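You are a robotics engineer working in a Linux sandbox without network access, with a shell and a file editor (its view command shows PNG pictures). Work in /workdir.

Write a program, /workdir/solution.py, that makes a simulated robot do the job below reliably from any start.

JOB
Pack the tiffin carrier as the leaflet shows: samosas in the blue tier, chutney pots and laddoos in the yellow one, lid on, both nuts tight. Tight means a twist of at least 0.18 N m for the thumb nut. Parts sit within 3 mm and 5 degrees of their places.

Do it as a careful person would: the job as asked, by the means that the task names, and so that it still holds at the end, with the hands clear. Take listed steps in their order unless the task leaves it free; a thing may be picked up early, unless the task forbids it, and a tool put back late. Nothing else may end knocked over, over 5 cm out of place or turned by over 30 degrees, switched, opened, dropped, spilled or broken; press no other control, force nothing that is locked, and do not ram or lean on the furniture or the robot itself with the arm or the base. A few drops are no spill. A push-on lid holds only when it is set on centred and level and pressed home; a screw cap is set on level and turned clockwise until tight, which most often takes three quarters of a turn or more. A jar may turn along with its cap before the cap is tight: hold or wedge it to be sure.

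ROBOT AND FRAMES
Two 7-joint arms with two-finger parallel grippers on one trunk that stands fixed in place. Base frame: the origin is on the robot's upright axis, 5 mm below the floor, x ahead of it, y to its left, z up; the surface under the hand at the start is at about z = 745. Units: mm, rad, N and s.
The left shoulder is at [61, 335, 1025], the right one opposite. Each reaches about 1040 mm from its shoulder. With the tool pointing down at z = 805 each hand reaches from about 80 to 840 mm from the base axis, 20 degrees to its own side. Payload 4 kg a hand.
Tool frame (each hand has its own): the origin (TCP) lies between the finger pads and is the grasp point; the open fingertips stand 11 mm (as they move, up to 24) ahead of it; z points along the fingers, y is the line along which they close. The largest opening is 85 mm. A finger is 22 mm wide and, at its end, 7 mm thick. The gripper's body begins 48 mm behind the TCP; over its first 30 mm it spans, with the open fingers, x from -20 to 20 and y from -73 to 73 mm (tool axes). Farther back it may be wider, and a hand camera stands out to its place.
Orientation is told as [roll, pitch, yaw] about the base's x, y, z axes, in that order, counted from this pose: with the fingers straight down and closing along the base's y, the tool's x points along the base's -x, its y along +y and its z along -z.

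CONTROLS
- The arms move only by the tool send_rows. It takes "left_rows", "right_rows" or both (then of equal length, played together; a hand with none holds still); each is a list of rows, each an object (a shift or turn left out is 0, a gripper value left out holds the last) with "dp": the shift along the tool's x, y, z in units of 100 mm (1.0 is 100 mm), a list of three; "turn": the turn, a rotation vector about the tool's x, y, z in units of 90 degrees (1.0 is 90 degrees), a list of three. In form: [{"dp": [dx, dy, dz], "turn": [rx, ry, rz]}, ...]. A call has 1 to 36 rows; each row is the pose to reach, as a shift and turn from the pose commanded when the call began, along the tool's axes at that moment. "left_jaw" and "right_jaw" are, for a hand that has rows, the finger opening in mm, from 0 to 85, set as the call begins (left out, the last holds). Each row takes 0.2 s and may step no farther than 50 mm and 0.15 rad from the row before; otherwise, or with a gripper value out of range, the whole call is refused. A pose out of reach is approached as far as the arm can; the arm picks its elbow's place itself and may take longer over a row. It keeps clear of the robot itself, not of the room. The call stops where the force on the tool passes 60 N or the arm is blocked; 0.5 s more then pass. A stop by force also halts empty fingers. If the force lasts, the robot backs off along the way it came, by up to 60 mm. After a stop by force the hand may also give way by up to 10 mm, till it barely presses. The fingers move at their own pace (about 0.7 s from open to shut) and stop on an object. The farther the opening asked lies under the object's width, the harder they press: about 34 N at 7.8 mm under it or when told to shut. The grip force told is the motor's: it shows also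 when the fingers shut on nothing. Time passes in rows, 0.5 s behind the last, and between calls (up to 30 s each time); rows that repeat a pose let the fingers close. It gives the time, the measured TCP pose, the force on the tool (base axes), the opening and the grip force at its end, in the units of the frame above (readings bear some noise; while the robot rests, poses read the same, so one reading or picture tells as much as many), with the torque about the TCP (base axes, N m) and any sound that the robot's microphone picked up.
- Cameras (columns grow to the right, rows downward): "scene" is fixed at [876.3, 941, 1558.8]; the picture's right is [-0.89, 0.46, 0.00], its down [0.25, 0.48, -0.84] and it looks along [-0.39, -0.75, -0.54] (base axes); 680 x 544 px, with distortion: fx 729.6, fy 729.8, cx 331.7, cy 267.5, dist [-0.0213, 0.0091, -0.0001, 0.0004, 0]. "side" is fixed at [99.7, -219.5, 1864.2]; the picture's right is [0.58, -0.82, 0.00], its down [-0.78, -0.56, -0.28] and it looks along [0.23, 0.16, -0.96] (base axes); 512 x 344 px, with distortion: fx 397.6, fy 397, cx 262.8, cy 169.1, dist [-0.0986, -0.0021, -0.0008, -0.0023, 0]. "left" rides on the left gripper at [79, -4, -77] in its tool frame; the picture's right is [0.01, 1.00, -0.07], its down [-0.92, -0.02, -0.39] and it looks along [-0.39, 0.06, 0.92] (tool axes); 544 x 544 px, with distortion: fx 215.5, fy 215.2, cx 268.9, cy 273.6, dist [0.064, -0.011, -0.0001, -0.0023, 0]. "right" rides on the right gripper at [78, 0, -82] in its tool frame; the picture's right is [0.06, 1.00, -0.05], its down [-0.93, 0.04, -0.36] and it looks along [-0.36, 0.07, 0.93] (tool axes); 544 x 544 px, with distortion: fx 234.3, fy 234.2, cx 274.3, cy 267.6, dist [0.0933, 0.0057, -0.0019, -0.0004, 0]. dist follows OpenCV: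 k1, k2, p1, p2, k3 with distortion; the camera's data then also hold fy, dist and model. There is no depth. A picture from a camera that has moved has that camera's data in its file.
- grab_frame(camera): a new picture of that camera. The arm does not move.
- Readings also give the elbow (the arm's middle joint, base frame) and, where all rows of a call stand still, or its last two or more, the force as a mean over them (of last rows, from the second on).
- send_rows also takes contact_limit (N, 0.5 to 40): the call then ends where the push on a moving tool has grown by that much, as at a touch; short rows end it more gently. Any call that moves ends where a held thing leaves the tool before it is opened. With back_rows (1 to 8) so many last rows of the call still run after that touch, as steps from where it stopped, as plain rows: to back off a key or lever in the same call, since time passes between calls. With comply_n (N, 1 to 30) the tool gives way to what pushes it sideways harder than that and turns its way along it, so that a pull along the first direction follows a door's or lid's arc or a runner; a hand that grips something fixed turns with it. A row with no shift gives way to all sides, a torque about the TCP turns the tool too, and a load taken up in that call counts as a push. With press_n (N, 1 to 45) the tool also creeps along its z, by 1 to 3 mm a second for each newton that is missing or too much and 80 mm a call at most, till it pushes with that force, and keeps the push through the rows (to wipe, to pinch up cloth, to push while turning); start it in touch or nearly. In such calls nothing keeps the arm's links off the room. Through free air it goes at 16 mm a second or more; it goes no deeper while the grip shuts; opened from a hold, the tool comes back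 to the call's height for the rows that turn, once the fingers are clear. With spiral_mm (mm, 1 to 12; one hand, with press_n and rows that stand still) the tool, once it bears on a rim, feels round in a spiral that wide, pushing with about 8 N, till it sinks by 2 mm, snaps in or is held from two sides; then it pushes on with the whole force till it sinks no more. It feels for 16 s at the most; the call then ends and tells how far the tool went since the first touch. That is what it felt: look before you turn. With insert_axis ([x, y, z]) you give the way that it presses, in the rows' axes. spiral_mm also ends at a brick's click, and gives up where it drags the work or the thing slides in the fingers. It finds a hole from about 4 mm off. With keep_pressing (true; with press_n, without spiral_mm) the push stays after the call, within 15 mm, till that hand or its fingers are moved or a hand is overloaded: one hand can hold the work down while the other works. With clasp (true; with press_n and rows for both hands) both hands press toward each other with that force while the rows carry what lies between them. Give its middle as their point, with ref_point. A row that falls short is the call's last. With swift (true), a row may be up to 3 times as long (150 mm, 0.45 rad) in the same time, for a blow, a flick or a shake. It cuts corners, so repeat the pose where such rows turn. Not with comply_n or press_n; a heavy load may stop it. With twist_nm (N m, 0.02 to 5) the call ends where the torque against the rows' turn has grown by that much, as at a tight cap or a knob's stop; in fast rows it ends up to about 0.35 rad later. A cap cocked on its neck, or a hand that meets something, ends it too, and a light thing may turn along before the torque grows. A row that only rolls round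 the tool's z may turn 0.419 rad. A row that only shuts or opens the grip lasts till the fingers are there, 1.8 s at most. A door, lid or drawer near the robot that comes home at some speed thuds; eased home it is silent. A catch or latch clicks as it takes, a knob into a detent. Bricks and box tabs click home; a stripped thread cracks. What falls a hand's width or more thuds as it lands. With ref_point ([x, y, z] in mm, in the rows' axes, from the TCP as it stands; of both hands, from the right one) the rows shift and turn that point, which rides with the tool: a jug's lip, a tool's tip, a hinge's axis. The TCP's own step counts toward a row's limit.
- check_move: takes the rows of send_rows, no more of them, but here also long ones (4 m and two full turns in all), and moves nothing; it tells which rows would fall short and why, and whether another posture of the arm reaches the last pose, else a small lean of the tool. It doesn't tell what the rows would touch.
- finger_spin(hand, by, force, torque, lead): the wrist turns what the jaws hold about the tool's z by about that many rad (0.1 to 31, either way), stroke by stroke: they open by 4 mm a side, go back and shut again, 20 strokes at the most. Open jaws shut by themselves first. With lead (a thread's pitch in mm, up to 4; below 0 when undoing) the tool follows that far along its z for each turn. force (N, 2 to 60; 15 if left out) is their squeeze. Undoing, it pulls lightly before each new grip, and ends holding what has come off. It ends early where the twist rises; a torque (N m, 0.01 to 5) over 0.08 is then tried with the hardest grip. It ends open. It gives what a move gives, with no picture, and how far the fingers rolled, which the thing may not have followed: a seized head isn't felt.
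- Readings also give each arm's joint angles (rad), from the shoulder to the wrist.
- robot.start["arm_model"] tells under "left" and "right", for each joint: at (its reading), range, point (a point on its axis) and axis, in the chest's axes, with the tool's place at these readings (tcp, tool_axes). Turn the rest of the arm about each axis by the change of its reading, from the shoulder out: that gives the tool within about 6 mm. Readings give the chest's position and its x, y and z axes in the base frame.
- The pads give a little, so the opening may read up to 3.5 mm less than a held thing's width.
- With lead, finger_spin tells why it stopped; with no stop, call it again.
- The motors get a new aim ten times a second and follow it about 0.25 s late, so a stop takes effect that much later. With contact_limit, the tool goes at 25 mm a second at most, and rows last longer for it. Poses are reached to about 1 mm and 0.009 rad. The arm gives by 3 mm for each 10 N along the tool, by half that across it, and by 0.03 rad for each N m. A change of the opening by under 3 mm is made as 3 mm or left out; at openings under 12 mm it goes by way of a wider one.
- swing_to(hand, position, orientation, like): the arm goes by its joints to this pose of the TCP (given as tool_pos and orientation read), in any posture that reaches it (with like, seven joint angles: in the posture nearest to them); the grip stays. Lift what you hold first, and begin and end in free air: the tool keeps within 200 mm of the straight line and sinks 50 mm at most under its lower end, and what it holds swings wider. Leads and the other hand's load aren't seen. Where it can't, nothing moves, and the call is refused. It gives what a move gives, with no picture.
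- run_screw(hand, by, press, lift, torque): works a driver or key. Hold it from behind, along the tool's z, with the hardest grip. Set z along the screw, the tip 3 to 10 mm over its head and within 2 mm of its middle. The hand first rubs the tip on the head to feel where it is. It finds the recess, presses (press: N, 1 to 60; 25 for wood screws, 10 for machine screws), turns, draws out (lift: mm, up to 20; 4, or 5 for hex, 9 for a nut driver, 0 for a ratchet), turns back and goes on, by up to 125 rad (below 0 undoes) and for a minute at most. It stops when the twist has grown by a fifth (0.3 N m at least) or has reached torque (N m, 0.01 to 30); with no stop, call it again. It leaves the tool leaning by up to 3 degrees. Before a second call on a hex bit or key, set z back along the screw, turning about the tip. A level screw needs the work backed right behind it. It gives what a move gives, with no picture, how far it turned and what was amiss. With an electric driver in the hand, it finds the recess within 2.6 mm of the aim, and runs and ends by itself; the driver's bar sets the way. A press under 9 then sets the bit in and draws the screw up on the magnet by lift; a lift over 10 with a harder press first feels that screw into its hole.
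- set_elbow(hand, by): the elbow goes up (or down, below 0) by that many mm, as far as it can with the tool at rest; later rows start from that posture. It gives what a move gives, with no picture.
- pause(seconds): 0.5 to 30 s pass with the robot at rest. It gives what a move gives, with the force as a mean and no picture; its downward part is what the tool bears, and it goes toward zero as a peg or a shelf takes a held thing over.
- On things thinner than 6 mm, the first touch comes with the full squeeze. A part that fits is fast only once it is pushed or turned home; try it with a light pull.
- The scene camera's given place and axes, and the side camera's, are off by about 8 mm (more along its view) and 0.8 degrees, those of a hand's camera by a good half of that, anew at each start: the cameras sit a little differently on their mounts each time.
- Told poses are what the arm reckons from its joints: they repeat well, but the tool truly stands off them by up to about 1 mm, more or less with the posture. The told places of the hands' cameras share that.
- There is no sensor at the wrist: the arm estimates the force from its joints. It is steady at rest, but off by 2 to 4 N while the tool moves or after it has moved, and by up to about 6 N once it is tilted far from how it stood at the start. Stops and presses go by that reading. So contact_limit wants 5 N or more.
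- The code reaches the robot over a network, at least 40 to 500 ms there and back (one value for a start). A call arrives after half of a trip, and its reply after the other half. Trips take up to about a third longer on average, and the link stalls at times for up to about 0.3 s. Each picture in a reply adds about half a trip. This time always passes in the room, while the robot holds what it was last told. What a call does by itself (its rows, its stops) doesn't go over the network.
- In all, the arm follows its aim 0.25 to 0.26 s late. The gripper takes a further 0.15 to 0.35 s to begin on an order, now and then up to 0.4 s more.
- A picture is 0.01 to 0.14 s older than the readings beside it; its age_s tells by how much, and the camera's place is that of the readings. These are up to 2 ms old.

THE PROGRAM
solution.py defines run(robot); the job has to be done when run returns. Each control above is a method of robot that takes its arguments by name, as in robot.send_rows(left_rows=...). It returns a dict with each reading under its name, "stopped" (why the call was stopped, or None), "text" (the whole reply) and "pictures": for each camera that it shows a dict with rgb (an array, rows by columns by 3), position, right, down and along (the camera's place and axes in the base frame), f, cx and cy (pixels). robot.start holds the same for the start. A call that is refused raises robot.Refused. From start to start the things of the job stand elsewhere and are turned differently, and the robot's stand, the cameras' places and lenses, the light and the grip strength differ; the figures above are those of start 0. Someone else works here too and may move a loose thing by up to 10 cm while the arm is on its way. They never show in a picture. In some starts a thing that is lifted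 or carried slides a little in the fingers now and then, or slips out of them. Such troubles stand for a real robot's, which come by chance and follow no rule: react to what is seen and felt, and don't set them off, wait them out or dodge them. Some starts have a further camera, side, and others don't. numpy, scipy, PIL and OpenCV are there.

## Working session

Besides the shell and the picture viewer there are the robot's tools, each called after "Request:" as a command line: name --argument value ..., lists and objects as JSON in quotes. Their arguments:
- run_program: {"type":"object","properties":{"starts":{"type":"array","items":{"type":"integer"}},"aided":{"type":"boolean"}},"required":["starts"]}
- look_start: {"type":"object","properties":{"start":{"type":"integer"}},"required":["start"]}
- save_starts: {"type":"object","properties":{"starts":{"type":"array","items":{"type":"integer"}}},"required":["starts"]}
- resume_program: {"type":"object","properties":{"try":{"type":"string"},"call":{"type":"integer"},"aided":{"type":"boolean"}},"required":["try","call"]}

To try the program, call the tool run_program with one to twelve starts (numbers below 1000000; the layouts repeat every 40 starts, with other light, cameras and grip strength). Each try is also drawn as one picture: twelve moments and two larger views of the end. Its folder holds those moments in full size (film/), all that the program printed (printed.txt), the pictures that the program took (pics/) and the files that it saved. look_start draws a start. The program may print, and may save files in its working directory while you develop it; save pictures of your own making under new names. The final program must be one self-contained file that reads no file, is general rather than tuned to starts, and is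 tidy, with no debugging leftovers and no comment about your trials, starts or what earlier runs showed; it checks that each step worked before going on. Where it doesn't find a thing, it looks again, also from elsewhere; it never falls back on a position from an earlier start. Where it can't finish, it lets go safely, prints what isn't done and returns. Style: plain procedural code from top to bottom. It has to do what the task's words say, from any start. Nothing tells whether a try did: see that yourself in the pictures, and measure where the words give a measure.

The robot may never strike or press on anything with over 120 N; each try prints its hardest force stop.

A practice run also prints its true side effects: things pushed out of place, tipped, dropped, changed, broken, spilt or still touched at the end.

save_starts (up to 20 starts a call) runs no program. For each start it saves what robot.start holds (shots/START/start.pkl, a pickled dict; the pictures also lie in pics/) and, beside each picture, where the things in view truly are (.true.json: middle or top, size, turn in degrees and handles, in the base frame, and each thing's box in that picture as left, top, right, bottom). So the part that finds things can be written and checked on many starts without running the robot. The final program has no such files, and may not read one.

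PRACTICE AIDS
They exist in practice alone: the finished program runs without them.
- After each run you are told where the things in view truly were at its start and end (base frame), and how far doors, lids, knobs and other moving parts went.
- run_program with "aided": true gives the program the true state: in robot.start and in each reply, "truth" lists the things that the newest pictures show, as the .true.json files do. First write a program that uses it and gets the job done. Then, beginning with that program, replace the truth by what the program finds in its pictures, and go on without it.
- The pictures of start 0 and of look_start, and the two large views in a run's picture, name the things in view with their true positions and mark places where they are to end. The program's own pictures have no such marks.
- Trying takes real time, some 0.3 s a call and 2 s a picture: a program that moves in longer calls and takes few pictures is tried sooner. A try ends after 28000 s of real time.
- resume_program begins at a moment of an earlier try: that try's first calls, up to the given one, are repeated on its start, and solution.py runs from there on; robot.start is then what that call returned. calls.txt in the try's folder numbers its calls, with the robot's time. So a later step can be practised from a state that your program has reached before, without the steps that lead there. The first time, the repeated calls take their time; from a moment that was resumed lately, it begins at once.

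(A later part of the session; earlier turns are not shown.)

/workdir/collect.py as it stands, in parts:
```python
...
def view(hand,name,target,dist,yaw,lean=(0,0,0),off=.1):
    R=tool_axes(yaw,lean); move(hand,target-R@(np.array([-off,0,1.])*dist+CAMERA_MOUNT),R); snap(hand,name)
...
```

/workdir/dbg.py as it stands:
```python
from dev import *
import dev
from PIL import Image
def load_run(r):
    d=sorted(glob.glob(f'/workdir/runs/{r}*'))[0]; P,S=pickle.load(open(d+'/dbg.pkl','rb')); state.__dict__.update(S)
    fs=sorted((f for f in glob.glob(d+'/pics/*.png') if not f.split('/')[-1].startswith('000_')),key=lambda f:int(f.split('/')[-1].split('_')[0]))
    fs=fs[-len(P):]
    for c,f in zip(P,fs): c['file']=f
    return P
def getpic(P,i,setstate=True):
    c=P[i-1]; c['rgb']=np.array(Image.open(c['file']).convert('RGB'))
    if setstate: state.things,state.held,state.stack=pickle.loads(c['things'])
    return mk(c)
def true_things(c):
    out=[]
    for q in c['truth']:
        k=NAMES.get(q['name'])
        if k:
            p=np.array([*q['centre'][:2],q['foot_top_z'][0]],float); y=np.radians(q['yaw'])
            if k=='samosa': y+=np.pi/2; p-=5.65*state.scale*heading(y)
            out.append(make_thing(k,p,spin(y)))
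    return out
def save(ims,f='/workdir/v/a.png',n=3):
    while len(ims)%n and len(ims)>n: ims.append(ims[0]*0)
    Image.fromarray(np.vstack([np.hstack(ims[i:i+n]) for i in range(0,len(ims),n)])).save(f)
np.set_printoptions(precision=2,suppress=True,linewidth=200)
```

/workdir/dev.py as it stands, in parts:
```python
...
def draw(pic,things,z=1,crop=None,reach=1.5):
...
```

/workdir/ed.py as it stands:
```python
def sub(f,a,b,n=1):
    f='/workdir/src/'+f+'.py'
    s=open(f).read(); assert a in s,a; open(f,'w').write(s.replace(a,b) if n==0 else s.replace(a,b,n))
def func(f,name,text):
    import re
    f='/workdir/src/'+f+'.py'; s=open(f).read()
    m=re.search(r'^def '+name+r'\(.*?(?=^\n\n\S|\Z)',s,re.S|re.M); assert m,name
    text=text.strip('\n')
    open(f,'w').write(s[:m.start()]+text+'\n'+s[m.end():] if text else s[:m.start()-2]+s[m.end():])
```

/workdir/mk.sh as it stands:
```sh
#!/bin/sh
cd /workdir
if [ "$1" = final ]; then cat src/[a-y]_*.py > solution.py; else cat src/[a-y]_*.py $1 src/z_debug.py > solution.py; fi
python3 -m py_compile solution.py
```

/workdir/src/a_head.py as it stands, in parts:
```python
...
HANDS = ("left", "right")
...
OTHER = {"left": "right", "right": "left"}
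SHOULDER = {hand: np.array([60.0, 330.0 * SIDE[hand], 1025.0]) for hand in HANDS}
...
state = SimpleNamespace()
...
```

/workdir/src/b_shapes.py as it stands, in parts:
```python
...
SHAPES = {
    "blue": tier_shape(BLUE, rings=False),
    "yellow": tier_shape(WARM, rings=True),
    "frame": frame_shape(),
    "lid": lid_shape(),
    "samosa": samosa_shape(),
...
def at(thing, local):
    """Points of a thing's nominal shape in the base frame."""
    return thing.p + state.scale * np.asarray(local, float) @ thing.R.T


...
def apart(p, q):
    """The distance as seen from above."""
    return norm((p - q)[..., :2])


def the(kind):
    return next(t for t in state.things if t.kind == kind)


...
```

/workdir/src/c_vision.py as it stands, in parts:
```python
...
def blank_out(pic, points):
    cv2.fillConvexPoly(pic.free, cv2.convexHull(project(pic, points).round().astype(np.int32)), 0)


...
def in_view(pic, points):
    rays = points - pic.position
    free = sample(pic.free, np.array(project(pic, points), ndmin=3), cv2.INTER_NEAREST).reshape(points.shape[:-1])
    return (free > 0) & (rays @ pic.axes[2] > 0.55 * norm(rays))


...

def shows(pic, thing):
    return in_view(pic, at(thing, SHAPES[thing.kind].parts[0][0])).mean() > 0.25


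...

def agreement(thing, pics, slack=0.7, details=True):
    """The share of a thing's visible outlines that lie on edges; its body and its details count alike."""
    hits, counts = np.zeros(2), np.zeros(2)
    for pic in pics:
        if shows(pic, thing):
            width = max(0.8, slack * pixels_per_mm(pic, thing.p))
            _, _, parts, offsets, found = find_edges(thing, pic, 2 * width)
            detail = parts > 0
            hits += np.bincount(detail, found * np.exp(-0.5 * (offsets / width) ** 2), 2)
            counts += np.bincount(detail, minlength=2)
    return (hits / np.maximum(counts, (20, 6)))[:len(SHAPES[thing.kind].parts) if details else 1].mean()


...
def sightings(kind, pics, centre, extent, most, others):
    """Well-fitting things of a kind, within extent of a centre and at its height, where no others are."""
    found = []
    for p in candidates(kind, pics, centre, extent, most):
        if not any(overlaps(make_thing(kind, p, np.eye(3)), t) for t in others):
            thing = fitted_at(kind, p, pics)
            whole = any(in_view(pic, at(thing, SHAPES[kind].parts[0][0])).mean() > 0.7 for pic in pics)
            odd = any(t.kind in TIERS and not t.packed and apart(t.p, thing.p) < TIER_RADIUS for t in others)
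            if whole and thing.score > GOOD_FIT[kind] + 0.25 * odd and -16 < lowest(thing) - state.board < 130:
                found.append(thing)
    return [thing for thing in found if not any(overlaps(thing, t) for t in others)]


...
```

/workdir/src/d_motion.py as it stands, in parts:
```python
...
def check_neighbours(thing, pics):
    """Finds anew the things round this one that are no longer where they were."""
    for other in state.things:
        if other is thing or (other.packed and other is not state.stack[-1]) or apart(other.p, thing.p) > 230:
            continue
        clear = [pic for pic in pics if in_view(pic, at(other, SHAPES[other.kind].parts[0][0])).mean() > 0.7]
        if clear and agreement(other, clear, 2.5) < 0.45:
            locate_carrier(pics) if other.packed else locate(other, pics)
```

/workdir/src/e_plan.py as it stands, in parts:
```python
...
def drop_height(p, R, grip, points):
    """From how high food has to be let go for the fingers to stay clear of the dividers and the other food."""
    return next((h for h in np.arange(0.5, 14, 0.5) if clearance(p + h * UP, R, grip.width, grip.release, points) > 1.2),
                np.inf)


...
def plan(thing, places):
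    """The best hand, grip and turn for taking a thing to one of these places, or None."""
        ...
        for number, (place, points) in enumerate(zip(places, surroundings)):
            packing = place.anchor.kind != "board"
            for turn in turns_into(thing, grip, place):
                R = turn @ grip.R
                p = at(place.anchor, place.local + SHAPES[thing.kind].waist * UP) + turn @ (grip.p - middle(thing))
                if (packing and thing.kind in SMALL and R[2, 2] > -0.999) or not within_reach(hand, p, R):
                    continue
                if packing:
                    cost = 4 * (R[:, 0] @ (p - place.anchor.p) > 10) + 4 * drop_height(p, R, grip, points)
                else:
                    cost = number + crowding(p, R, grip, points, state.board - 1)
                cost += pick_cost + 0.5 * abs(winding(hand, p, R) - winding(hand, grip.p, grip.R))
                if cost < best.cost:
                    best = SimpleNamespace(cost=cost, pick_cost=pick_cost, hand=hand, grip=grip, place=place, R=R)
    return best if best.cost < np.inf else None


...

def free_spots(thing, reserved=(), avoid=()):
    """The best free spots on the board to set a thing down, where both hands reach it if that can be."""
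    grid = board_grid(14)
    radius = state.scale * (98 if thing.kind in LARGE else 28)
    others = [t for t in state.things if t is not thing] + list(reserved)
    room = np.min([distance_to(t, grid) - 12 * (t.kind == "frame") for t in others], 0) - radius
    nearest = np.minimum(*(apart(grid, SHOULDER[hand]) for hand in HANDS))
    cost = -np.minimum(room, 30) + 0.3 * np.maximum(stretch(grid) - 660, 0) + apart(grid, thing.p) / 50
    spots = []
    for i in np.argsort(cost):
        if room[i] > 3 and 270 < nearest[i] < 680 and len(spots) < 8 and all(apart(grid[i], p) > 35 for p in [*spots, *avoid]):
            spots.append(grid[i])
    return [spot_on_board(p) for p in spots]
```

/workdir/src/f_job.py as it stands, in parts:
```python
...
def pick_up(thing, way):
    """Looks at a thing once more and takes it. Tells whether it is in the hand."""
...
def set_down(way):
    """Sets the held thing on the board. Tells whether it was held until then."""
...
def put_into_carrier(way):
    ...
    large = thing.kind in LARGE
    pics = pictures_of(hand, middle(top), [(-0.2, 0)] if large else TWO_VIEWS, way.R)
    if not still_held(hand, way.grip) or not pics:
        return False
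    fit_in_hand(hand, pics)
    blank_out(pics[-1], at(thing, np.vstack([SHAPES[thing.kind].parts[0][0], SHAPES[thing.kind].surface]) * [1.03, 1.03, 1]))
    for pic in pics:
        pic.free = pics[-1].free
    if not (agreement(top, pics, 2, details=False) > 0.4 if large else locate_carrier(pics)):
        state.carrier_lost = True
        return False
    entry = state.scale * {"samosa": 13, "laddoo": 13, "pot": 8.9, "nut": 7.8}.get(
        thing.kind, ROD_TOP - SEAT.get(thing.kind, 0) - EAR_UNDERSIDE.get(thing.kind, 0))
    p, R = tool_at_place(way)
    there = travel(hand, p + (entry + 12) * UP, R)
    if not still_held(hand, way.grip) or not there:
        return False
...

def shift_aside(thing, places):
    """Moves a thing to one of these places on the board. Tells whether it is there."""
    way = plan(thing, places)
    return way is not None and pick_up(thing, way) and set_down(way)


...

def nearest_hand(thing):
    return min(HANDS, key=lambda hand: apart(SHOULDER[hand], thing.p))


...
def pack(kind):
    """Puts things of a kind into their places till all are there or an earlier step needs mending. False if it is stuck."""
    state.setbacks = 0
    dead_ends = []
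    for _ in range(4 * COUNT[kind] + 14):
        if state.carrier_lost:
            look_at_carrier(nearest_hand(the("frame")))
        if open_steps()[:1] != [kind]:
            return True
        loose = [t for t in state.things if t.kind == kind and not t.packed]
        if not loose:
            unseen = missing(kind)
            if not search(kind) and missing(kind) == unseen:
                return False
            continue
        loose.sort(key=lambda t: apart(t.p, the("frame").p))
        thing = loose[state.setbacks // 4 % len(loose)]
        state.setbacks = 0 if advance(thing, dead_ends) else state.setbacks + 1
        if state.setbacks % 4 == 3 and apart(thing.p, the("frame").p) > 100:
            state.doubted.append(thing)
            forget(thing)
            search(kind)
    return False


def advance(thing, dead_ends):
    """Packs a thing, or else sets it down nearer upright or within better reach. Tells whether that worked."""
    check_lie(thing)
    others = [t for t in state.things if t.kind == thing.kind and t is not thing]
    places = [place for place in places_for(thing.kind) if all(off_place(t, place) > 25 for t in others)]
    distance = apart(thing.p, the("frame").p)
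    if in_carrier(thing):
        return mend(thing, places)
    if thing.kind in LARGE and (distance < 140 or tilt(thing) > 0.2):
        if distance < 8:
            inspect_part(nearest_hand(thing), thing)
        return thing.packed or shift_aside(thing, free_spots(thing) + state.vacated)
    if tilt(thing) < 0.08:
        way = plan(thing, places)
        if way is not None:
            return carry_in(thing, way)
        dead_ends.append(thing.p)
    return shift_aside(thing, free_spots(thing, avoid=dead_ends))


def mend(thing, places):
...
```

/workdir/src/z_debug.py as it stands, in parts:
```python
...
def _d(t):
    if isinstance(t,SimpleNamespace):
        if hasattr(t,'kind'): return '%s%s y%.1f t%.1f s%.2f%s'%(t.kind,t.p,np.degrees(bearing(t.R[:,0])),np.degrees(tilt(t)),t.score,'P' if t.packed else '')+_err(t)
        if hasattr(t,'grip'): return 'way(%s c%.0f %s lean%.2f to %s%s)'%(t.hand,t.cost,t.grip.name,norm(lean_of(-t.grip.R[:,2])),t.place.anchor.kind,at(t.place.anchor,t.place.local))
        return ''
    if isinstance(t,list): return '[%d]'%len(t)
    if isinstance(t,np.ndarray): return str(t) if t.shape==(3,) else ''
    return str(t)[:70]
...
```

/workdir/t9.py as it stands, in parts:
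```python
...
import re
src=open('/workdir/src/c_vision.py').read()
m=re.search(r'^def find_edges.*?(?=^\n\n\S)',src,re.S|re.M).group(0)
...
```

```bash
cd /workdir && grep -n ">pack nut" runs/043_start10/log.txt; awk '/>pack nut/{f=1} f' runs/043_start10/log.txt | grep -E "plan |>pack|pack =|search|forget" | cut -c1-190 | head -40
```

```text
380:1275 1529 p156 >pack nut
1275 1529 p156 >pack nut
1275 1529 p156   plan nut[566.9 192.4 752.9] y-0.0 t0.0 s0.91 E[-0.1  0.4  0.2  0.   0. ] [2] = way(left c15 nut lean0.00 to frame[593.8 -95.6 855.5]) 
1300 1566 p162   plan nut[ 754.9 -210.7  752.9] y0.0 t0.0 s0.68 E[-0.1  0.3  0.2  0.   0. ] [1] = None 
1300 1566 p162   plan nut[ 754.9 -210.7  752.9] y0.0 t0.0 s0.68 E[-0.1  0.3  0.2  0.   0. ] [8] = way(right c37 nut lean0.20 to board[ 590. -183.  753.]) 
1320 1607 p167   plan nut[ 588.1 -182.5  753.2] y0.1 t0.0 s0.98 E[ 0.1 -0.5  0.5  0.   0. ] [1] = None 
1320 1607 p167   plan nut[ 588.1 -182.5  753.2] y0.1 t0.0 s0.98 E[ 0.1 -0.5  0.5  0.   0. ] [8] = way(right c15 nut lean0.00 to board[ 630. -175.  753.]) 
1338 1636 p172   plan nut[ 628.7 -173.8  753. ] y0.1 t0.0 s0.96 E[0.7 0.2 0.3 0.  0. ] [1] = None 
1338 1636 p172   plan nut[ 628.7 -173.8  753. ] y0.1 t0.0 s0.96 E[0.7 0.2 0.3 0.  0. ] [8] = way(right c16 nut lean0.00 to board[ 590. -223.  753.]) 
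1356 1663 p177   plan nut[ 588.5 -222.7  752.7] y0.3 t0.0 s0.97 E[0.5 0.3 0.1 0.  0. ] [1] = None 
1356 1663 p177   plan nut[ 588.5 -222.7  752.7] y0.3 t0.0 s0.97 E[0.5 0.3 0.1 0.  0. ] [8] = way(right c15 nut lean0.00 to board[ 662. -151.  753.]) 
1374 1694 p182   plan nut[ 660.4 -149.4  752.1] y-89.4 t0.0 s0.96 E[ 0.4  0.6 -0.6  0.   0. ] [1] = None 
1374 1694 p182   plan nut[ 660.4 -149.4  752.1] y-89.4 t0.0 s0.96 E[ 0.4  0.6 -0.6  0.   0. ] [8] = way(right c18 nut lean0.00 to board[ 694. -127.  753.]) 
1392 1720 p187   plan nut[ 691.8 -125.8  753.1] y-89.3 t0.0 s0.98 E[-0.2  0.2  0.4  0.   0. ] [1] = None 
1392 1720 p187   plan nut[ 691.8 -125.8  753.1] y-89.3 t0.0 s0.98 E[-0.2  0.2  0.4  0.   0. ] [8] = way(right c21 nut lean0.00 to board[ 630. -215.  753.]) 
1410 1748 p192   plan nut[ 628.3 -213.1  752.9] y-89.5 t0.0 s0.95 E[ 0.3 -0.1  0.2  0.   0. ] [1] = None 
1410 1748 p192   plan nut[ 628.3 -213.1  752.9] y-89.5 t0.0 s0.95 E[ 0.3 -0.1  0.2  0.   0. ] [8] = way(right c18 nut lean0.00 to board[ 662. -191.  753.]) 
1428 1776 p197   plan nut[ 662.6 -190.9  752.8] y-89.6 t0.0 s0.97 E[0.6 0.1 0.1 0.  0. ] [1] = None 
1428 1776 p197   plan nut[ 662.6 -190.9  752.8] y-89.6 t0.0 s0.97 E[0.6 0.1 0.1 0.  0. ] [8] = way(right c20 nut lean0.00 to board[ 614. -247.  753.]) 
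1446 1802 p202   plan nut[ 614.2 -246.7  752.9] y-89.5 t0.0 s0.97 E[0.2 0.3 0.3 0.  0. ] [1] = None 
1446 1802 p202   plan nut[ 614.2 -246.7  752.9] y-89.5 t0.0 s0.97 E[0.2 0.3 0.3 0.  0. ] [8] = way(right c18 nut lean0.00 to board[ 694. -167.  753.]) 
1464 1829 p207   plan nut[ 695.  -166.5  753.2] y-89.6 t0.0 s0.97 E[0.  0.5 0.5 0.  0. ] [1] = None 
1464 1829 p207   plan nut[ 695.  -166.5  753.2] y-89.6 t0.0 s0.97 E[0.  0.5 0.5 0.  0. ] [8] = way(right c20 nut lean0.00 to board[ 598. -279.  753.]) 
1482 1860 p212   plan nut[ 598.8 -279.1  753.1] y-89.5 t0.0 s0.98 E[-0.2 -0.1  0.4  0.   0. ] [1] = None 
1482 1860 p212   plan nut[ 598.8 -279.1  753.1] y-89.5 t0.0 s0.98 E[-0.2 -0.1  0.4  0.   0. ] [8] = way(right c19 nut lean0.00 to board[ 654. -239.  753.]) 
1500 1889 p217   plan nut[ 655.5 -239.   753.3] y-89.7 t0.0 s0.97 E[ 0.5 -0.   0.6  0.   0. ] [1] = None 
1500 1889 p217   plan nut[ 655.5 -239.   753.3] y-89.7 t0.0 s0.97 E[ 0.5 -0.   0.6  0.   0. ] [8] = way(right c20 nut lean0.00 to board[ 694. -207.  753.]) 
1518 1917 p222   plan nut[ 695.3 -206.6  752.9] y-89.6 t0.0 s0.97 E[0.3 0.4 0.2 0.  0. ] [1] = None 
1518 1917 p222   plan nut[ 695.3 -206.6  752.9] y-89.6 t0.0 s0.97 E[0.3 0.4 0.2 0.  0. ] [8] = way(right c21 nut lean0.00 to board[ 638. -279.  753.]) 
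1536 1944 p227   plan nut[ 639.2 -278.6  753.1] y-89.5 t0.0 s0.98 E[0.2 0.4 0.4 0.  0. ] [1] = None 
1536 1944 p227   plan nut[ 639.2 -278.6  753.1] y-89.5 t0.0 s0.98 E[0.2 0.4 0.4 0.  0. ] [8] = way(right c20 nut lean0.00 to board[ 598. -319.  753.]) 
1554 1975 p232   plan nut[ 598.7 -319.4  753.2] y-89.7 t0.0 s0.97 E[ 0.7 -0.4  0.5  0.   0. ] [1] = None 
1554 1975 p232   plan nut[ 598.7 -319.4  753.2] y-89.7 t0.0 s0.97 E[ 0.7 -0.4  0.5  0.   0. ] [8] = way(right c19 nut lean0.00 to board[ 694. -247.  753.]) 
1572 2004 p237   plan nut[ 694.6 -245.6  752.4] y-89.5 t0.0 s0.96 E[ 0.6  0.4 -0.3  0.   0. ] [1] = None 
1572 2004 p237   plan nut[ 694.6 -245.6  752.4] y-89.5 t0.0 s0.96 E[ 0.6  0.4 -0.3  0.   0. ] [8] = way(right c21 nut lean0.00 to board[ 678. -279.  753.]) 
1590 2031 p242   plan nut[ 678.5 -278.5  753.5] y-89.5 t0.0 s0.97 E[0.5 0.5 0.8 0.  0. ] [1] = None 
1590 2031 p242   plan nut[ 678.5 -278.5  753.5] y-89.5 t0.0 s0.97 E[0.5 0.5 0.8 0.  0. ] [8] = way(right c21 nut lean0.00 to board[ 638. -319.  753.]) 
1608 2062 p247   plan nut[ 637.9 -318.5  753.5] y-89.3 t0.0 s0.97 E[-0.1  0.5  0.8  0.   0. ] [1] = None 
1608 2062 p247   plan nut[ 637.9 -318.5  753.5] y-89.3 t0.0 s0.97 E[-0.1  0.5  0.8  0.   0. ] [8] = way(right c20 nut lean0.00 to board[ 734. -247.  753.]) 
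1626 2093 p252   plan nut[ 734.7 -245.9  752.9] y-89.1 t0.0 s0.97 E[0.7 0.1 0.3 0.  0. ] [1] = None 
1626 2093 p252   plan nut[ 734.7 -245.9  752.9] y-89.1 t0.0 s0.97 E[0.7 0.1 0.3 0.  0. ] [8] = way(right c22 nut lean0.00 to board[ 718. -279.  753.]) 
```

```bash
cd /workdir && python3 - <<'E'
from ed import *
sub('z_debug','''    if isinstance(t,list): return''','''    if isinstance(t,(list,tuple)): return''')
E
for s in 42 1 0 10; do echo "== $s"; grep -hoE " D[0-9]\.[0-9]+ .*" runs/043_start$s/log.txt | sed 's/ 0\./ ./g' | cut -c1-300; done
```

```text
== 42
 D0.40 .2 .4 .2 .4 .6 .3 .6 .3 .5 .3 .4 .3 L0.41 .9 L0.44
 D0.55 .5 L0.44 .3 .5 .5 .6 .3 .6 .5 .6 .4 .7 .4 .4 L0.30 .6 L0.69
 D0.25 .5 1.1 L0.53
 D0.25 .8 L0.51
 D0.25 .6 .4 .4 .2 .4 .3 2.5 L2.59
 D1.90 .1 .1 .1 .2 .1 .1 .0 .2 .1 .1 .0 .1 .4 L0.10
 D0.25 1.1 L0.89
 D1.45 .0 .1 .1 .3 .5 .3 .5 .2 .3 .3 .4 .1 .4 .4 .3 .1 .4 .3 .4 .1 .5 L0.33 .7 L0.29 .5 L0.41
 D1.15 .3 .1 .0 .1 .0 .1 .2 .1 .6 L0.53
 D0.70 .4 .2 .3 .2 .3 .2 .5 .2 .1 .1 .1 .2 .6 L0.64
== 1
 D0.70 .4 .5 .3 .5 .2 .3 .2 .5 L0.29 .5 .4 .3 .5 .8 L0.23 .3 1.4 L1.19
 D0.55 .3 .3 .4 .3 .3 .4 .6 .3 .4 .2 .2 .4 L0.34 .3 L0.36 .5 L0.49
 D0.25 .4 L0.54
 D0.55 .5 L0.29 .6 L0.33 .5 .3 .5 .5 .6 .4 .4 .2 .5 L0.43
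 D0.55 .2 .2 .4 .3 .5 L0.43 .4 L0.23 .5 .5 .4 .3 .5 .3 .3 .3 .5 .4 .3 .6 L0.47
 D0.25 .4 .4 .6 .2 2.4 L2.01
 D0.25 1.7 L1.64
 D0.70 .0 .1 .1 .7 L0.67
 D0.25 .9 .7 .6 1.9 L2.09
== 0
 D0.25 .9 .7 .3 1.6 L1.56
 D0.25 .5 .6 .2 1.6 L1.51
 D0.25 1.1 L0.81
 D0.25 .8 .3 1.6 L1.69
 D0.25 1.8 L1.91
 D0.40 .2 .3 .5 .1 2.0 L1.70
 D1.00 .5 L0.21 .1 .0 .1 .1 1.1 L1.09
 D0.55 .2 .2 .1 .1 1.1 L1.23
== 10
 D0.25 .3 .5 .2 .5 .3 .4 .6 .8 L0.71
 D0.25 .4 .4 .2 .3 .4 .3 .4 .7 .3 .6 L0.56
 D0.40 .4 .5 .4 .3 .5 .3 .9 L0.19 .2 .4 L0.57
 D0.40 .5 .7 L0.30 .4 .3 .7 .6 .3 .3 .4 .4 .4 .4 .5 .7 L0.50
 D0.55 .7 L0.40 .7 .6 .6 .2 .2 .5 .6 .5 .3 .5 .4 .3 L0.21 1.0 L0.76
 D0.25 .3 .6 .3 .4 .4 .4 .5 .4 .8 L0.99
 D0.25 .7 L0.60
 D0.40 .7 .6 .3 .2 .5 .3 .2 .3 .2 .1 2.0 L2.33
 D0.25 1.5 L1.59
 D0.40 .0 1.4 L1.56
 D0.55 .5 .3 .6 .4 .2 .2 .1 .1 1.5 L1.50
 D0.25 .3 2.0 L1.69
```

```bash
cd /workdir && grep -nE "put_into_carrier = False|>search|locate.*False" runs/043_start41/log.txt | cut -c1-170 | head -20; echo; grep -E "inspect " runs/043_start2/log.txt | head -6 | cut -c1-200
```

```text
20:42 90 p20   locate samosa[482.8 -32.2 755.8] y69.5 t0.0 s0.93 E[-23.5  54.1  -0.4   1.5   0. ] [2] = False 
21:42 90 p20   locate samosa[482.8 -32.2 755.8] y69.5 t0.0 s0.93 E[-23.5  54.1  -0.4   1.5   0. ] [1] = False 
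62:135 216 p42   put_into_carrier = False 
81:165 262 p53   put_into_carrier = False 
100:195 310 p64   put_into_carrier = False 
108:205 326 p67   >search blue
126:243 380 p83   put_into_carrier = False 
145:273 427 p94   put_into_carrier = False 
164:303 473 p105   put_into_carrier = False 
465:933 1278 p217     locate nut[ 585.5 -131.8  858.8] y-44.7 t0.0 s0.95 E[-0.5  0.2 -0.9  0.   0. ] [2] = False 
467:939 1286 p220     locate nut[ 585.5 -131.8  755.8] y-44.7 t0.0 s0.95 E[  -0.5    0.2 -103.9    0.     0. ] [3] = False 
468:939 1286 p220     locate nut[ 585.5 -131.8  780.8] y-44.7 t0.0 s0.95 E[ -0.5   0.2 -78.9   0.    0. ] [3] = False 
469:939 1286 p220     locate nut[ 585.5 -131.8  805.8] y-44.7 t0.0 s0.95 E[ -0.5   0.2 -53.9   0.    0. ] [3] = False 
470:939 1286 p220     locate nut[ 585.5 -131.8  830.8] y-44.7 t0.0 s0.95 E[ -0.5   0.2 -28.9   0.    0. ] [3] = False 

63 118 p26   inspect left  = True 
129 206 p41   inspect left = True [ 0.7 -0.9 -0.4]P REL aim[-0.1 -0.6 -7. ] fall[-0.9  1.1  7.5]
197 282 p50   inspect left = True [ 1.1 -1.2 -1.7]P [-0.7  1.  -1.3]P REL aim[-0.8 -0.3 -7.2] fall[0.9 1.5 8.5]
234 327 p59   inspect left = True [ 0.   0.8 -1.3]P [ 1.2 -0.4 -1.3]P [-0.3  1.3 -1.3]P REL aim[ 1.5  1.4 -8.4] fall[-2.  -0.8  9.7]
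272 373 p68   inspect right = True [ 0.1  1.  -1.6]P [ 1.5 -0.4 -1.3]P [-1.3  0.2 -0.9]P [-0.3  0.9 -1.4]P REL aim[  0.5   0.3 -10.2] fall[ 0.8  0.2 11.1]
276 379 p70   inspect right  = True [-0.1  1.1 -1.5]P [ 1.5 -0.6 -1. ]P [-1.7  0.1 -0.8]P [-0.3  1.  -1.1]P
```

```bash
cd /workdir && sed -n 1,110p runs/043_start41/log.txt | grep -E "frame|first_look|put_into" | cut -c1-170 | head -24; sed -n 165,185p runs/043_start41/log.txt | cut -c1-170;  sed -n 460,476p runs/043_start41/log.txt | cut -c1-170
```

```text
38 62 p18 first_look = None scale 1.043 board 755.8
frame[644.1 -99.2 755.9] y95.0 t0.0 s0.73 E[-0.9 -0.2 -0.1 -0.   0. ]
99 161 p30 plan frame[644.1 -99.2 755.9] y95.0 t0.0 s0.73 E[-0.9 -0.2 -0.1 -0.   0. ] [1] = way(right c16 frame lean0.00 to board[580.  -43.  755.8]) 
99 161 p30 >pick_up frame[644.1 -99.2 755.9] y95.0 t0.0 s0.73 E[-0.9 -0.2 -0.1 -0.   0. ] way(right c16 frame lean0.00 to board[580.  -43.  755.8])
105 169 p33   locate frame[644.4 -98.8 756.1] y95.0 t0.0 s0.81 E[-0.6  0.2  0.2  0.   0. ] [3] = True 
109 177 p33 >set_down way(right c16 frame lean0.00 to board[580.  -43.  755.8])
111 180 p34   fit_in_hand right [1] = True frame[580.2 -43.4 800.5] y95.0 t0.9 s0.71 E[ 0.2  0.4  0.6 -0.   0. ] in[ -0.1 -89.1  77.9]
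119 192 p36   locate frame[580.6 -43.1 756.2] y95.0 t0.0 s0.80 E[-0.4 -0.1  0.3  0.   0. ] [2] = True 
119 192 p36   plan blue[ 699.8 -451.   754.5] y3.9 t0.0 s0.74 E[-0.2 -1.  -1.7 -0.1  0. ] [1] = way(right c19 cross lean0.00 to frame[580.6 -43.1 763.7]) 
123 196 p38       locate frame[580.5 -43.2 755.9] y95.0 t0.0 s0.83P E[-0.5 -0.2  0.   0.   0. ] [2] = True 
123 196 p38     locate_carrier [2] = True frame[580.5 -43.2 755.9] y95.0 t0.0 s0.83P E[-0.5 -0.2  0.   0.   0. ]
123 196 p38   >pick_up blue[ 699.8 -451.   754.5] y3.9 t0.0 s0.74 E[-0.2 -1.  -1.7 -0.1  0. ] way(right c19 cross lean0.00 to frame[580.5 -43.2 763.4])
133 210 p41   >put_into_carrier way(right c19 cross lean0.00 to frame[580.5 -43.2 763.4])
135 216 p42   put_into_carrier = False 
149 238 p47     locate frame[580.4 -43.2 756.3] y95.1 t0.0 s0.80P E[-0.6 -0.2  0.3  0.1  0. ] [2] = True 
149 238 p47   locate_carrier [2] = True frame[580.4 -43.2 756.3] y95.1 t0.0 s0.80P E[-0.6 -0.2  0.3  0.1  0. ]
149 238 p47   plan blue[ 699.9 -450.1  756.4] y3.9 t0.0 s0.75 E[-1.1 -0.1  0.1 -0.1  0. ] [1] = way(right c29 cross lean0.00 to frame[580.4 -43.2 763.8]) 
153 243 p49       locate frame[580.5 -43.3 755.9] y94.9 t0.0 s0.82P E[-0.5 -0.3 -0.1 -0.1  0. ] [2] = True 
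153 243 p49     locate_carrier [2] = True frame[580.5 -43.3 755.9] y94.9 t0.0 s0.82P E[-0.5 -0.3 -0.1 -0.1  0. ]
153 243 p49   >pick_up blue[ 699.9 -450.1  756.4] y3.9 t0.0 s0.75 E[-1.1 -0.1  0.1 -0.1  0. ] way(right c29 cross lean0.00 to frame[580.5 -43.3 763.4])
163 257 p52   >put_into_carrier way(right c29 cross lean0.00 to frame[580.5 -43.3 763.4])
165 262 p53   put_into_carrier = False 
179 284 p58     locate frame[580.3 -43.1 756.6] y95.1 t0.0 s0.79P E[-0.7 -0.1  0.7  0.1  0. ] [2] = True 
179 284 p58   locate_carrier [2] = True frame[580.3 -43.1 756.6] y95.1 t0.0 s0.79P E[-0.7 -0.1  0.7  0.1  0. ]
303 473 p105   >set_down way(right c60 cross lean0.00 to board[ 700.9 -449.8  755.7])
305 478 p106     fit_in_hand right [1] = True blue[ 701.3 -450.2  801.5] y3.9 t0.1 s0.76 E[-0.7 -0.3  0.3 -0.1  0. ] in[ 0.9  0.7 30.5]
306 478 p106     . r {'contact_limit': 7} [702.7, -449.4, 791.0] F [-0.5, -0.1, -2.0] T 0.22  w 25.6 93.6 
307 481 p106     . r {'contact_limit': 5} [702.9, -449.6, 787.1] F [-0.6, 0.7, -1.9] T 0.25  w 25.6 93.9 
313 490 p108     locate blue[ 701.8 -449.6  756.3] y4.1 t0.0 s0.73 E[-1.2 -0.6  0.1  0.1  0. ] [2] = True 
313 490 p108   set_down = True 
317 496 p110     locate frame[580.4 -43.4 756.3] y95.1 t0.0 s0.77P E[-0.6 -0.4  0.4  0.1  0. ] [2] = True 
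317 496 p110   locate_carrier [2] = True frame[580.4 -43.4 756.3] y95.1 t0.0 s0.77P E[-0.6 -0.4  0.4  0.1  0. ]
317 496 p110   plan blue[ 701.8 -449.6  756.3] y4.1 t0.0 s0.73 E[-1.2 -0.6  0.1  0.1  0. ] [1] = way(right c85 wall lean0.00 to frame[580.4 -43.4 763.8]) 
321 505 p112       locate frame[580.1 -43.1 755.9] y94.9 t0.0 s0.76P E[-0.9 -0.1 -0.  -0.1  0. ] [2] = True 
321 505 p112     locate_carrier [2] = True frame[580.1 -43.1 755.9] y94.9 t0.0 s0.76P E[-0.9 -0.1 -0.  -0.1  0. ]
321 505 p112   inspect right  = True  REL aim[227.8 358.3   8.8] fall[-0.3 -0.2  0.3]
321 505 p112   >pick_up blue[ 701.8 -449.6  756.3] y4.1 t0.0 s0.73 E[-1.2 -0.6  0.1  0.1  0. ] way(right c85 wall lean0.00 to frame[580.1 -43.1 763.4])
327 512 p115     locate blue[ 702.  -449.4  755.8] y3.9 t0.0 s0.69 E[-1.  -0.4 -0.5 -0.1  0. ] [3] = True 
329 513 p115     . r {'contact_limit': 6} [707.7, -525.5, 802.7] F [0.3, -1.3, 1.1] T 0.11  w 19.8 0.0 
331 520 p115   pick_up = True 
331 520 p115   >put_into_carrier way(right c85 wall lean0.00 to frame[580.1 -43.1 763.4])
333 524 p116     fit_in_hand right [1] = True blue[ 514.2 -177.3  882.4] y94.9 t0.9 s0.83 E[-0.5  0.5  0.2 -0.1  0. ] in[  0.1 -77.8  47.1]
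334 526 p116     >feel_in way(right c85 wall lean0.00 to frame[580.1 -43.1 763.4]) [657.3 -36.2 811. ]  73.24607680887524
339 534 p116       settle right [657.3 -36.2 888.3]  86.0 = None e[ 0.5 -0.  -0.6] [0.5 2.4 4.3]
340 534 p116       . r {'contact_limit': 5} [657.9, -36.3, 879.1] F [-0.4, -0.4, -4.2] T 0.17  w 3.5 89.9 
927 1270 p215       . r {'contact_limit': 6} [586.2, -131.0, 885.7] F [0.4, -1.0, 5.0] T 0.18  w 26.2 50.6 
927 1272 p215     feel_in = True 
929 1276 p215   put_into_carrier = True 
933 1278 p217       locate lid[578.1 -42.1 845.4] y94.1 t0.0 s0.86P E[-0.9 -0.1 -1.2  0.1  0. ] [2] = True 
933 1278 p217     locate_carrier [2] = True frame[577.9 -42.1 755. ] y93.8 t0.0 s0.76P E[-1.1 -0.1 -0.9 -0.2  0. ]
933 1278 p217     locate nut[ 585.5 -131.8  858.8] y-44.7 t0.0 s0.95 E[-0.5  0.2 -0.9  0.   0. ] [2] = False 
939 1286 p220     look_round right [ 585.5 -131.8  858.8] = [3] 
939 1286 p220     locate nut[ 585.5 -131.8  755.8] y-44.7 t0.0 s0.95 E[  -0.5    0.2 -103.9    0.     0. ] [3] = False 
939 1286 p220     locate nut[ 585.5 -131.8  780.8] y-44.7 t0.0 s0.95 E[ -0.5   0.2 -78.9   0.    0. ] [3] = False 
939 1286 p220     locate nut[ 585.5 -131.8  805.8] y-44.7 t0.0 s0.95 E[ -0.5   0.2 -53.9   0.    0. ] [3] = False 
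939 1286 p220     locate nut[ 585.5 -131.8  830.8] y-44.7 t0.0 s0.95 E[ -0.5   0.2 -28.9   0.    0. ] [3] = False 
939 1286 p220     locate nut[ 585.2 -131.7  857.7] y-44.7 t0.0 s0.91 E[-0.8  0.3 -2.   0.   0. ] [3] = True 
939 1286 p220   inspect right = True [0.1 1.3 0. ]P REL aim[-0.1  1.6 -1.1] fall[ 0.1 -0.3  1.1]
939 1286 p220   plan nut[749.6 -81.7 755.1] y-0.0 t0.0 s0.68 E[-1.4 -0.7 -0.6  0.   0. ] [1] = None 
939 1286 p220   plan nut[749.6 -81.7 755.1] y-0.0 t0.0 s0.68 E[-1.4 -0.7 -0.6  0.   0. ] [8] = way(right c35 nut lean0.20 to board[500.  141.  755.8]) 
939 1286 p220   >pick_up nut[749.6 -81.7 755.1] y-0.0 t0.0 s0.68 E[-1.4 -0.7 -0.6  0.   0. ] way(right c35 nut lean0.20 to board[500.  141.  755.8])
943 1292 p222     locate nut[750.1 -81.2 755.1] y-0.0 t0.0 s0.94 E[-0.9 -0.2 -0.6  0.   0. ] [2] = True 
```

```bash
cd /workdir && cat > t8.py <<'E'
from dbg import *
P=load_run('043_start41')
ims=[]
for i in (42,105):
    pic=getpic(P,i); state.in_hand=(np.array([0.9,0.7,30.5]),None)
    t=state.held; p,R=P[i-1]['tool']; t.p=p+R@state.in_hand[0]
    blank_out(pic, at(t, np.vstack([SHAPES[t.kind].parts[0][0], SHAPES[t.kind].surface]) * [1.03, 1.03, 1]))
    f=state.stack[0]
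    print(p,in_view(pic, at(f, SHAPES[f.kind].parts[0][0])).mean(),agreement(f,[pic],2,False))
    ims.append(draw(pic,[f]))
save(ims)
E
python3 t8.py
```

```text
[482.   40.2 929.6] 0.18888888888888888 0.0
[482.3  40.  930.6] 0.2 0.0
```

View /workdir/v/a.png

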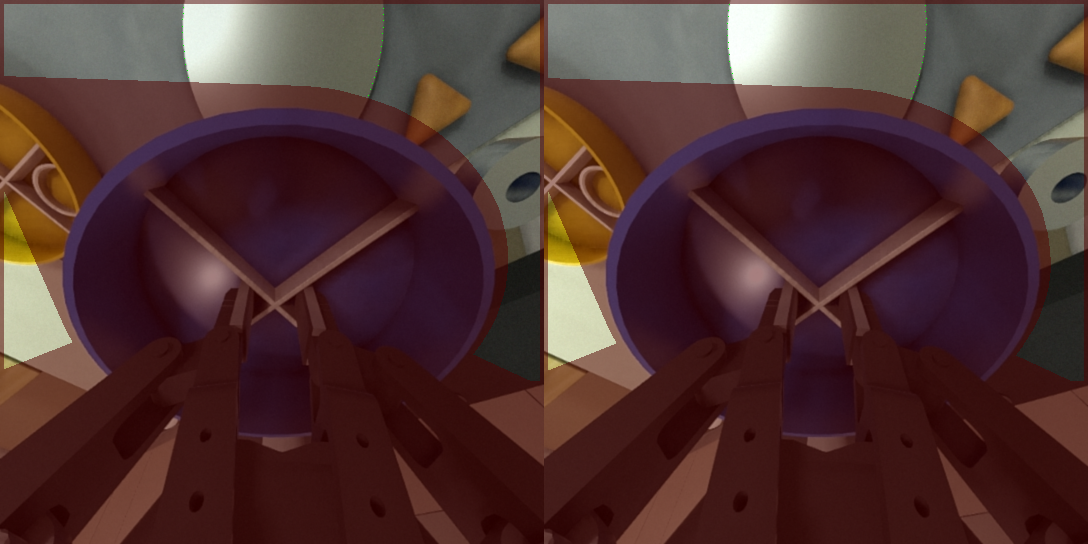

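```bash
cd /workdir && python3 - <<'E'
from ed import *
sub('c_vision','''def shows(pic, thing):
    return in_view(pic, at(thing, SHAPES[thing.kind].parts[0][0])).mean() > 0.25
''','''def shows(pic, thing, share=0.25):
    """Whether a picture has at least this share of a thing's body in view."""
    return in_view(pic, at(thing, SHAPES[thing.kind].parts[0][0])).mean() > share
''')
sub('c_vision','def agreement(thing, pics, slack=0.7, details=True):','def agreement(thing, pics, slack=0.7, details=True, in_sight=0.25):')
sub('c_vision','''        if shows(pic, thing):
            width''','''        if shows(pic, thing, in_sight):
            width''')
sub('c_vision','any(in_view(pic, at(thing, SHAPES[kind].parts[0][0])).mean() > 0.7 for pic in pics)','any(shows(pic, thing, 0.7) for pic in pics)')
sub('d_motion','[pic for pic in pics if in_view(pic, at(other, SHAPES[other.kind].parts[0][0])).mean() > 0.7]','[pic for pic in pics if shows(pic, other, 0.7)]')
sub('f_job','agreement(top, pics, 2, details=False) > 0.4','agreement(top, pics, 2, details=False, in_sight=0.05) > 0.4')
sub('e_plan','''def free_spots(thing, reserved=(), avoid=()):
    """The best free spots on the board to set a thing down, where both hands reach it if that can be."""''','''def free_spots(thing, reserved=(), avoid=(), hands=HANDS):
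    """The best free spots on the board where one of these hands reaches a thing, and both hands if that can be."""''')
sub('e_plan','nearest = np.minimum(*(apart(grid, SHOULDER[hand]) for hand in HANDS))','nearest = np.min([apart(grid, SHOULDER[hand]) for hand in hands], 0)')
sub('e_plan','''                    cost = 4 * (R[:, 0] @ (p - place.anchor.p) > 10) + 4 * drop_height(p, R, grip, points)
''','''                    cost = 4 * (R[:, 0] @ (p - place.anchor.p) > 10) + 4 * drop_height(p, R, grip, points)
                    cost += max(apart(p, SHOULDER[OTHER[hand]]) - 660, 0) * -0.2
''')
sub('e_plan','''                    cost += max(apart(p, SHOULDER[OTHER[hand]]) - 660, 0) * -0.2
''','''                    cost += 5 * (apart(p, SHOULDER[OTHER[hand]]) < 670)
''')
func('f_job','shift_aside','''
def shift_aside(thing, *choices):
    """Moves a thing to a spot on the board, from the first of these lists that allows it. Tells whether it is there."""
    way = next(filter(None, (plan(thing, places) for places in choices)), None)
    return way is not None and pick_up(thing, way) and set_down(way)
''')
sub('f_job','''def nearest_hand(thing):
    return min(HANDS, key=lambda hand: apart(SHOULDER[hand], thing.p))''','''def nearest_hand(p):
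    return min(HANDS, key=lambda hand: apart(SHOULDER[hand], p))''')
sub('f_job','nearest_hand(the("frame"))','nearest_hand(the("frame").p)')
sub('f_job','nearest_hand(thing), thing','nearest_hand(thing.p), thing')
sub('f_job','''        dead_ends.append(thing.p)
    return shift_aside(thing, free_spots(thing, avoid=dead_ends))''','''        dead_ends.append(thing.p)
    goals = [at(place.anchor, place.local) for place in places]
    able = [hand for hand in HANDS if any(hand == nearest_hand(p) or apart(p, SHOULDER[hand]) < 670 for p in goals)]
    return shift_aside(thing, free_spots(thing, avoid=dead_ends, hands=able), free_spots(thing, avoid=dead_ends))''')
E
./mk.sh; cat > t10.py <<'E'
import re,glob,numpy as np
D={}
for d in sorted(glob.glob('runs/03[0-4]_*')+glob.glob('runs/043_*')):
    try: L=open(d+'/log.txt').read().split('\n')
    except: continue
    top=None
    for l in L:
        m=re.match(r'(\d+) \d+ p\d+ +locate (\w+)\[(.*?)\] y(\S+) t\S+ s([\d.]+)(P?) E\[(.*?)\] \[2\] = True',l)
        if not m: continue
        p=np.array(m[3].split(),float); E=np.array(m[7].split(),float)
        if m[2] in('blue','yellow') and m[6]: top=(m[1],p,E)
        elif top and top[0]==m[1] and np.hypot(*(p-top[1])[:2])<60 and np.hypot(*E[:2])<5:
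            r=(p-top[1])[:2]; u=r/np.hypot(*r); v=np.array([-u[1],u[0]]); e=E[:2]-top[2][:2]-np.radians(top[2][3])*np.hypot(*r)*v
            D.setdefault(m[2],[]).append([e@u,e@v,E[3]-top[2][3]])
for k,v in D.items(): v=np.array(v); print(k,len(v),v.mean(0).round(2),v.std(0).round(2),np.percentile(np.hypot(v[:,0],v[:,1]),[50,90,99]).round(2))
E
python3 t10.py
```

```text
samosa 389 [ 0.   -0.08 -0.05] [0.46 0.52 0.44] [0.58 1.05 1.35]
pot 262 [0.08 0.18 0.06] [0.57 0.56 0.31] [0.67 1.29 1.87]
laddoo 152 [ 0.01 -0.07  0.09] [0.44 0.72 0.3 ] [0.62 1.24 2.03]
```

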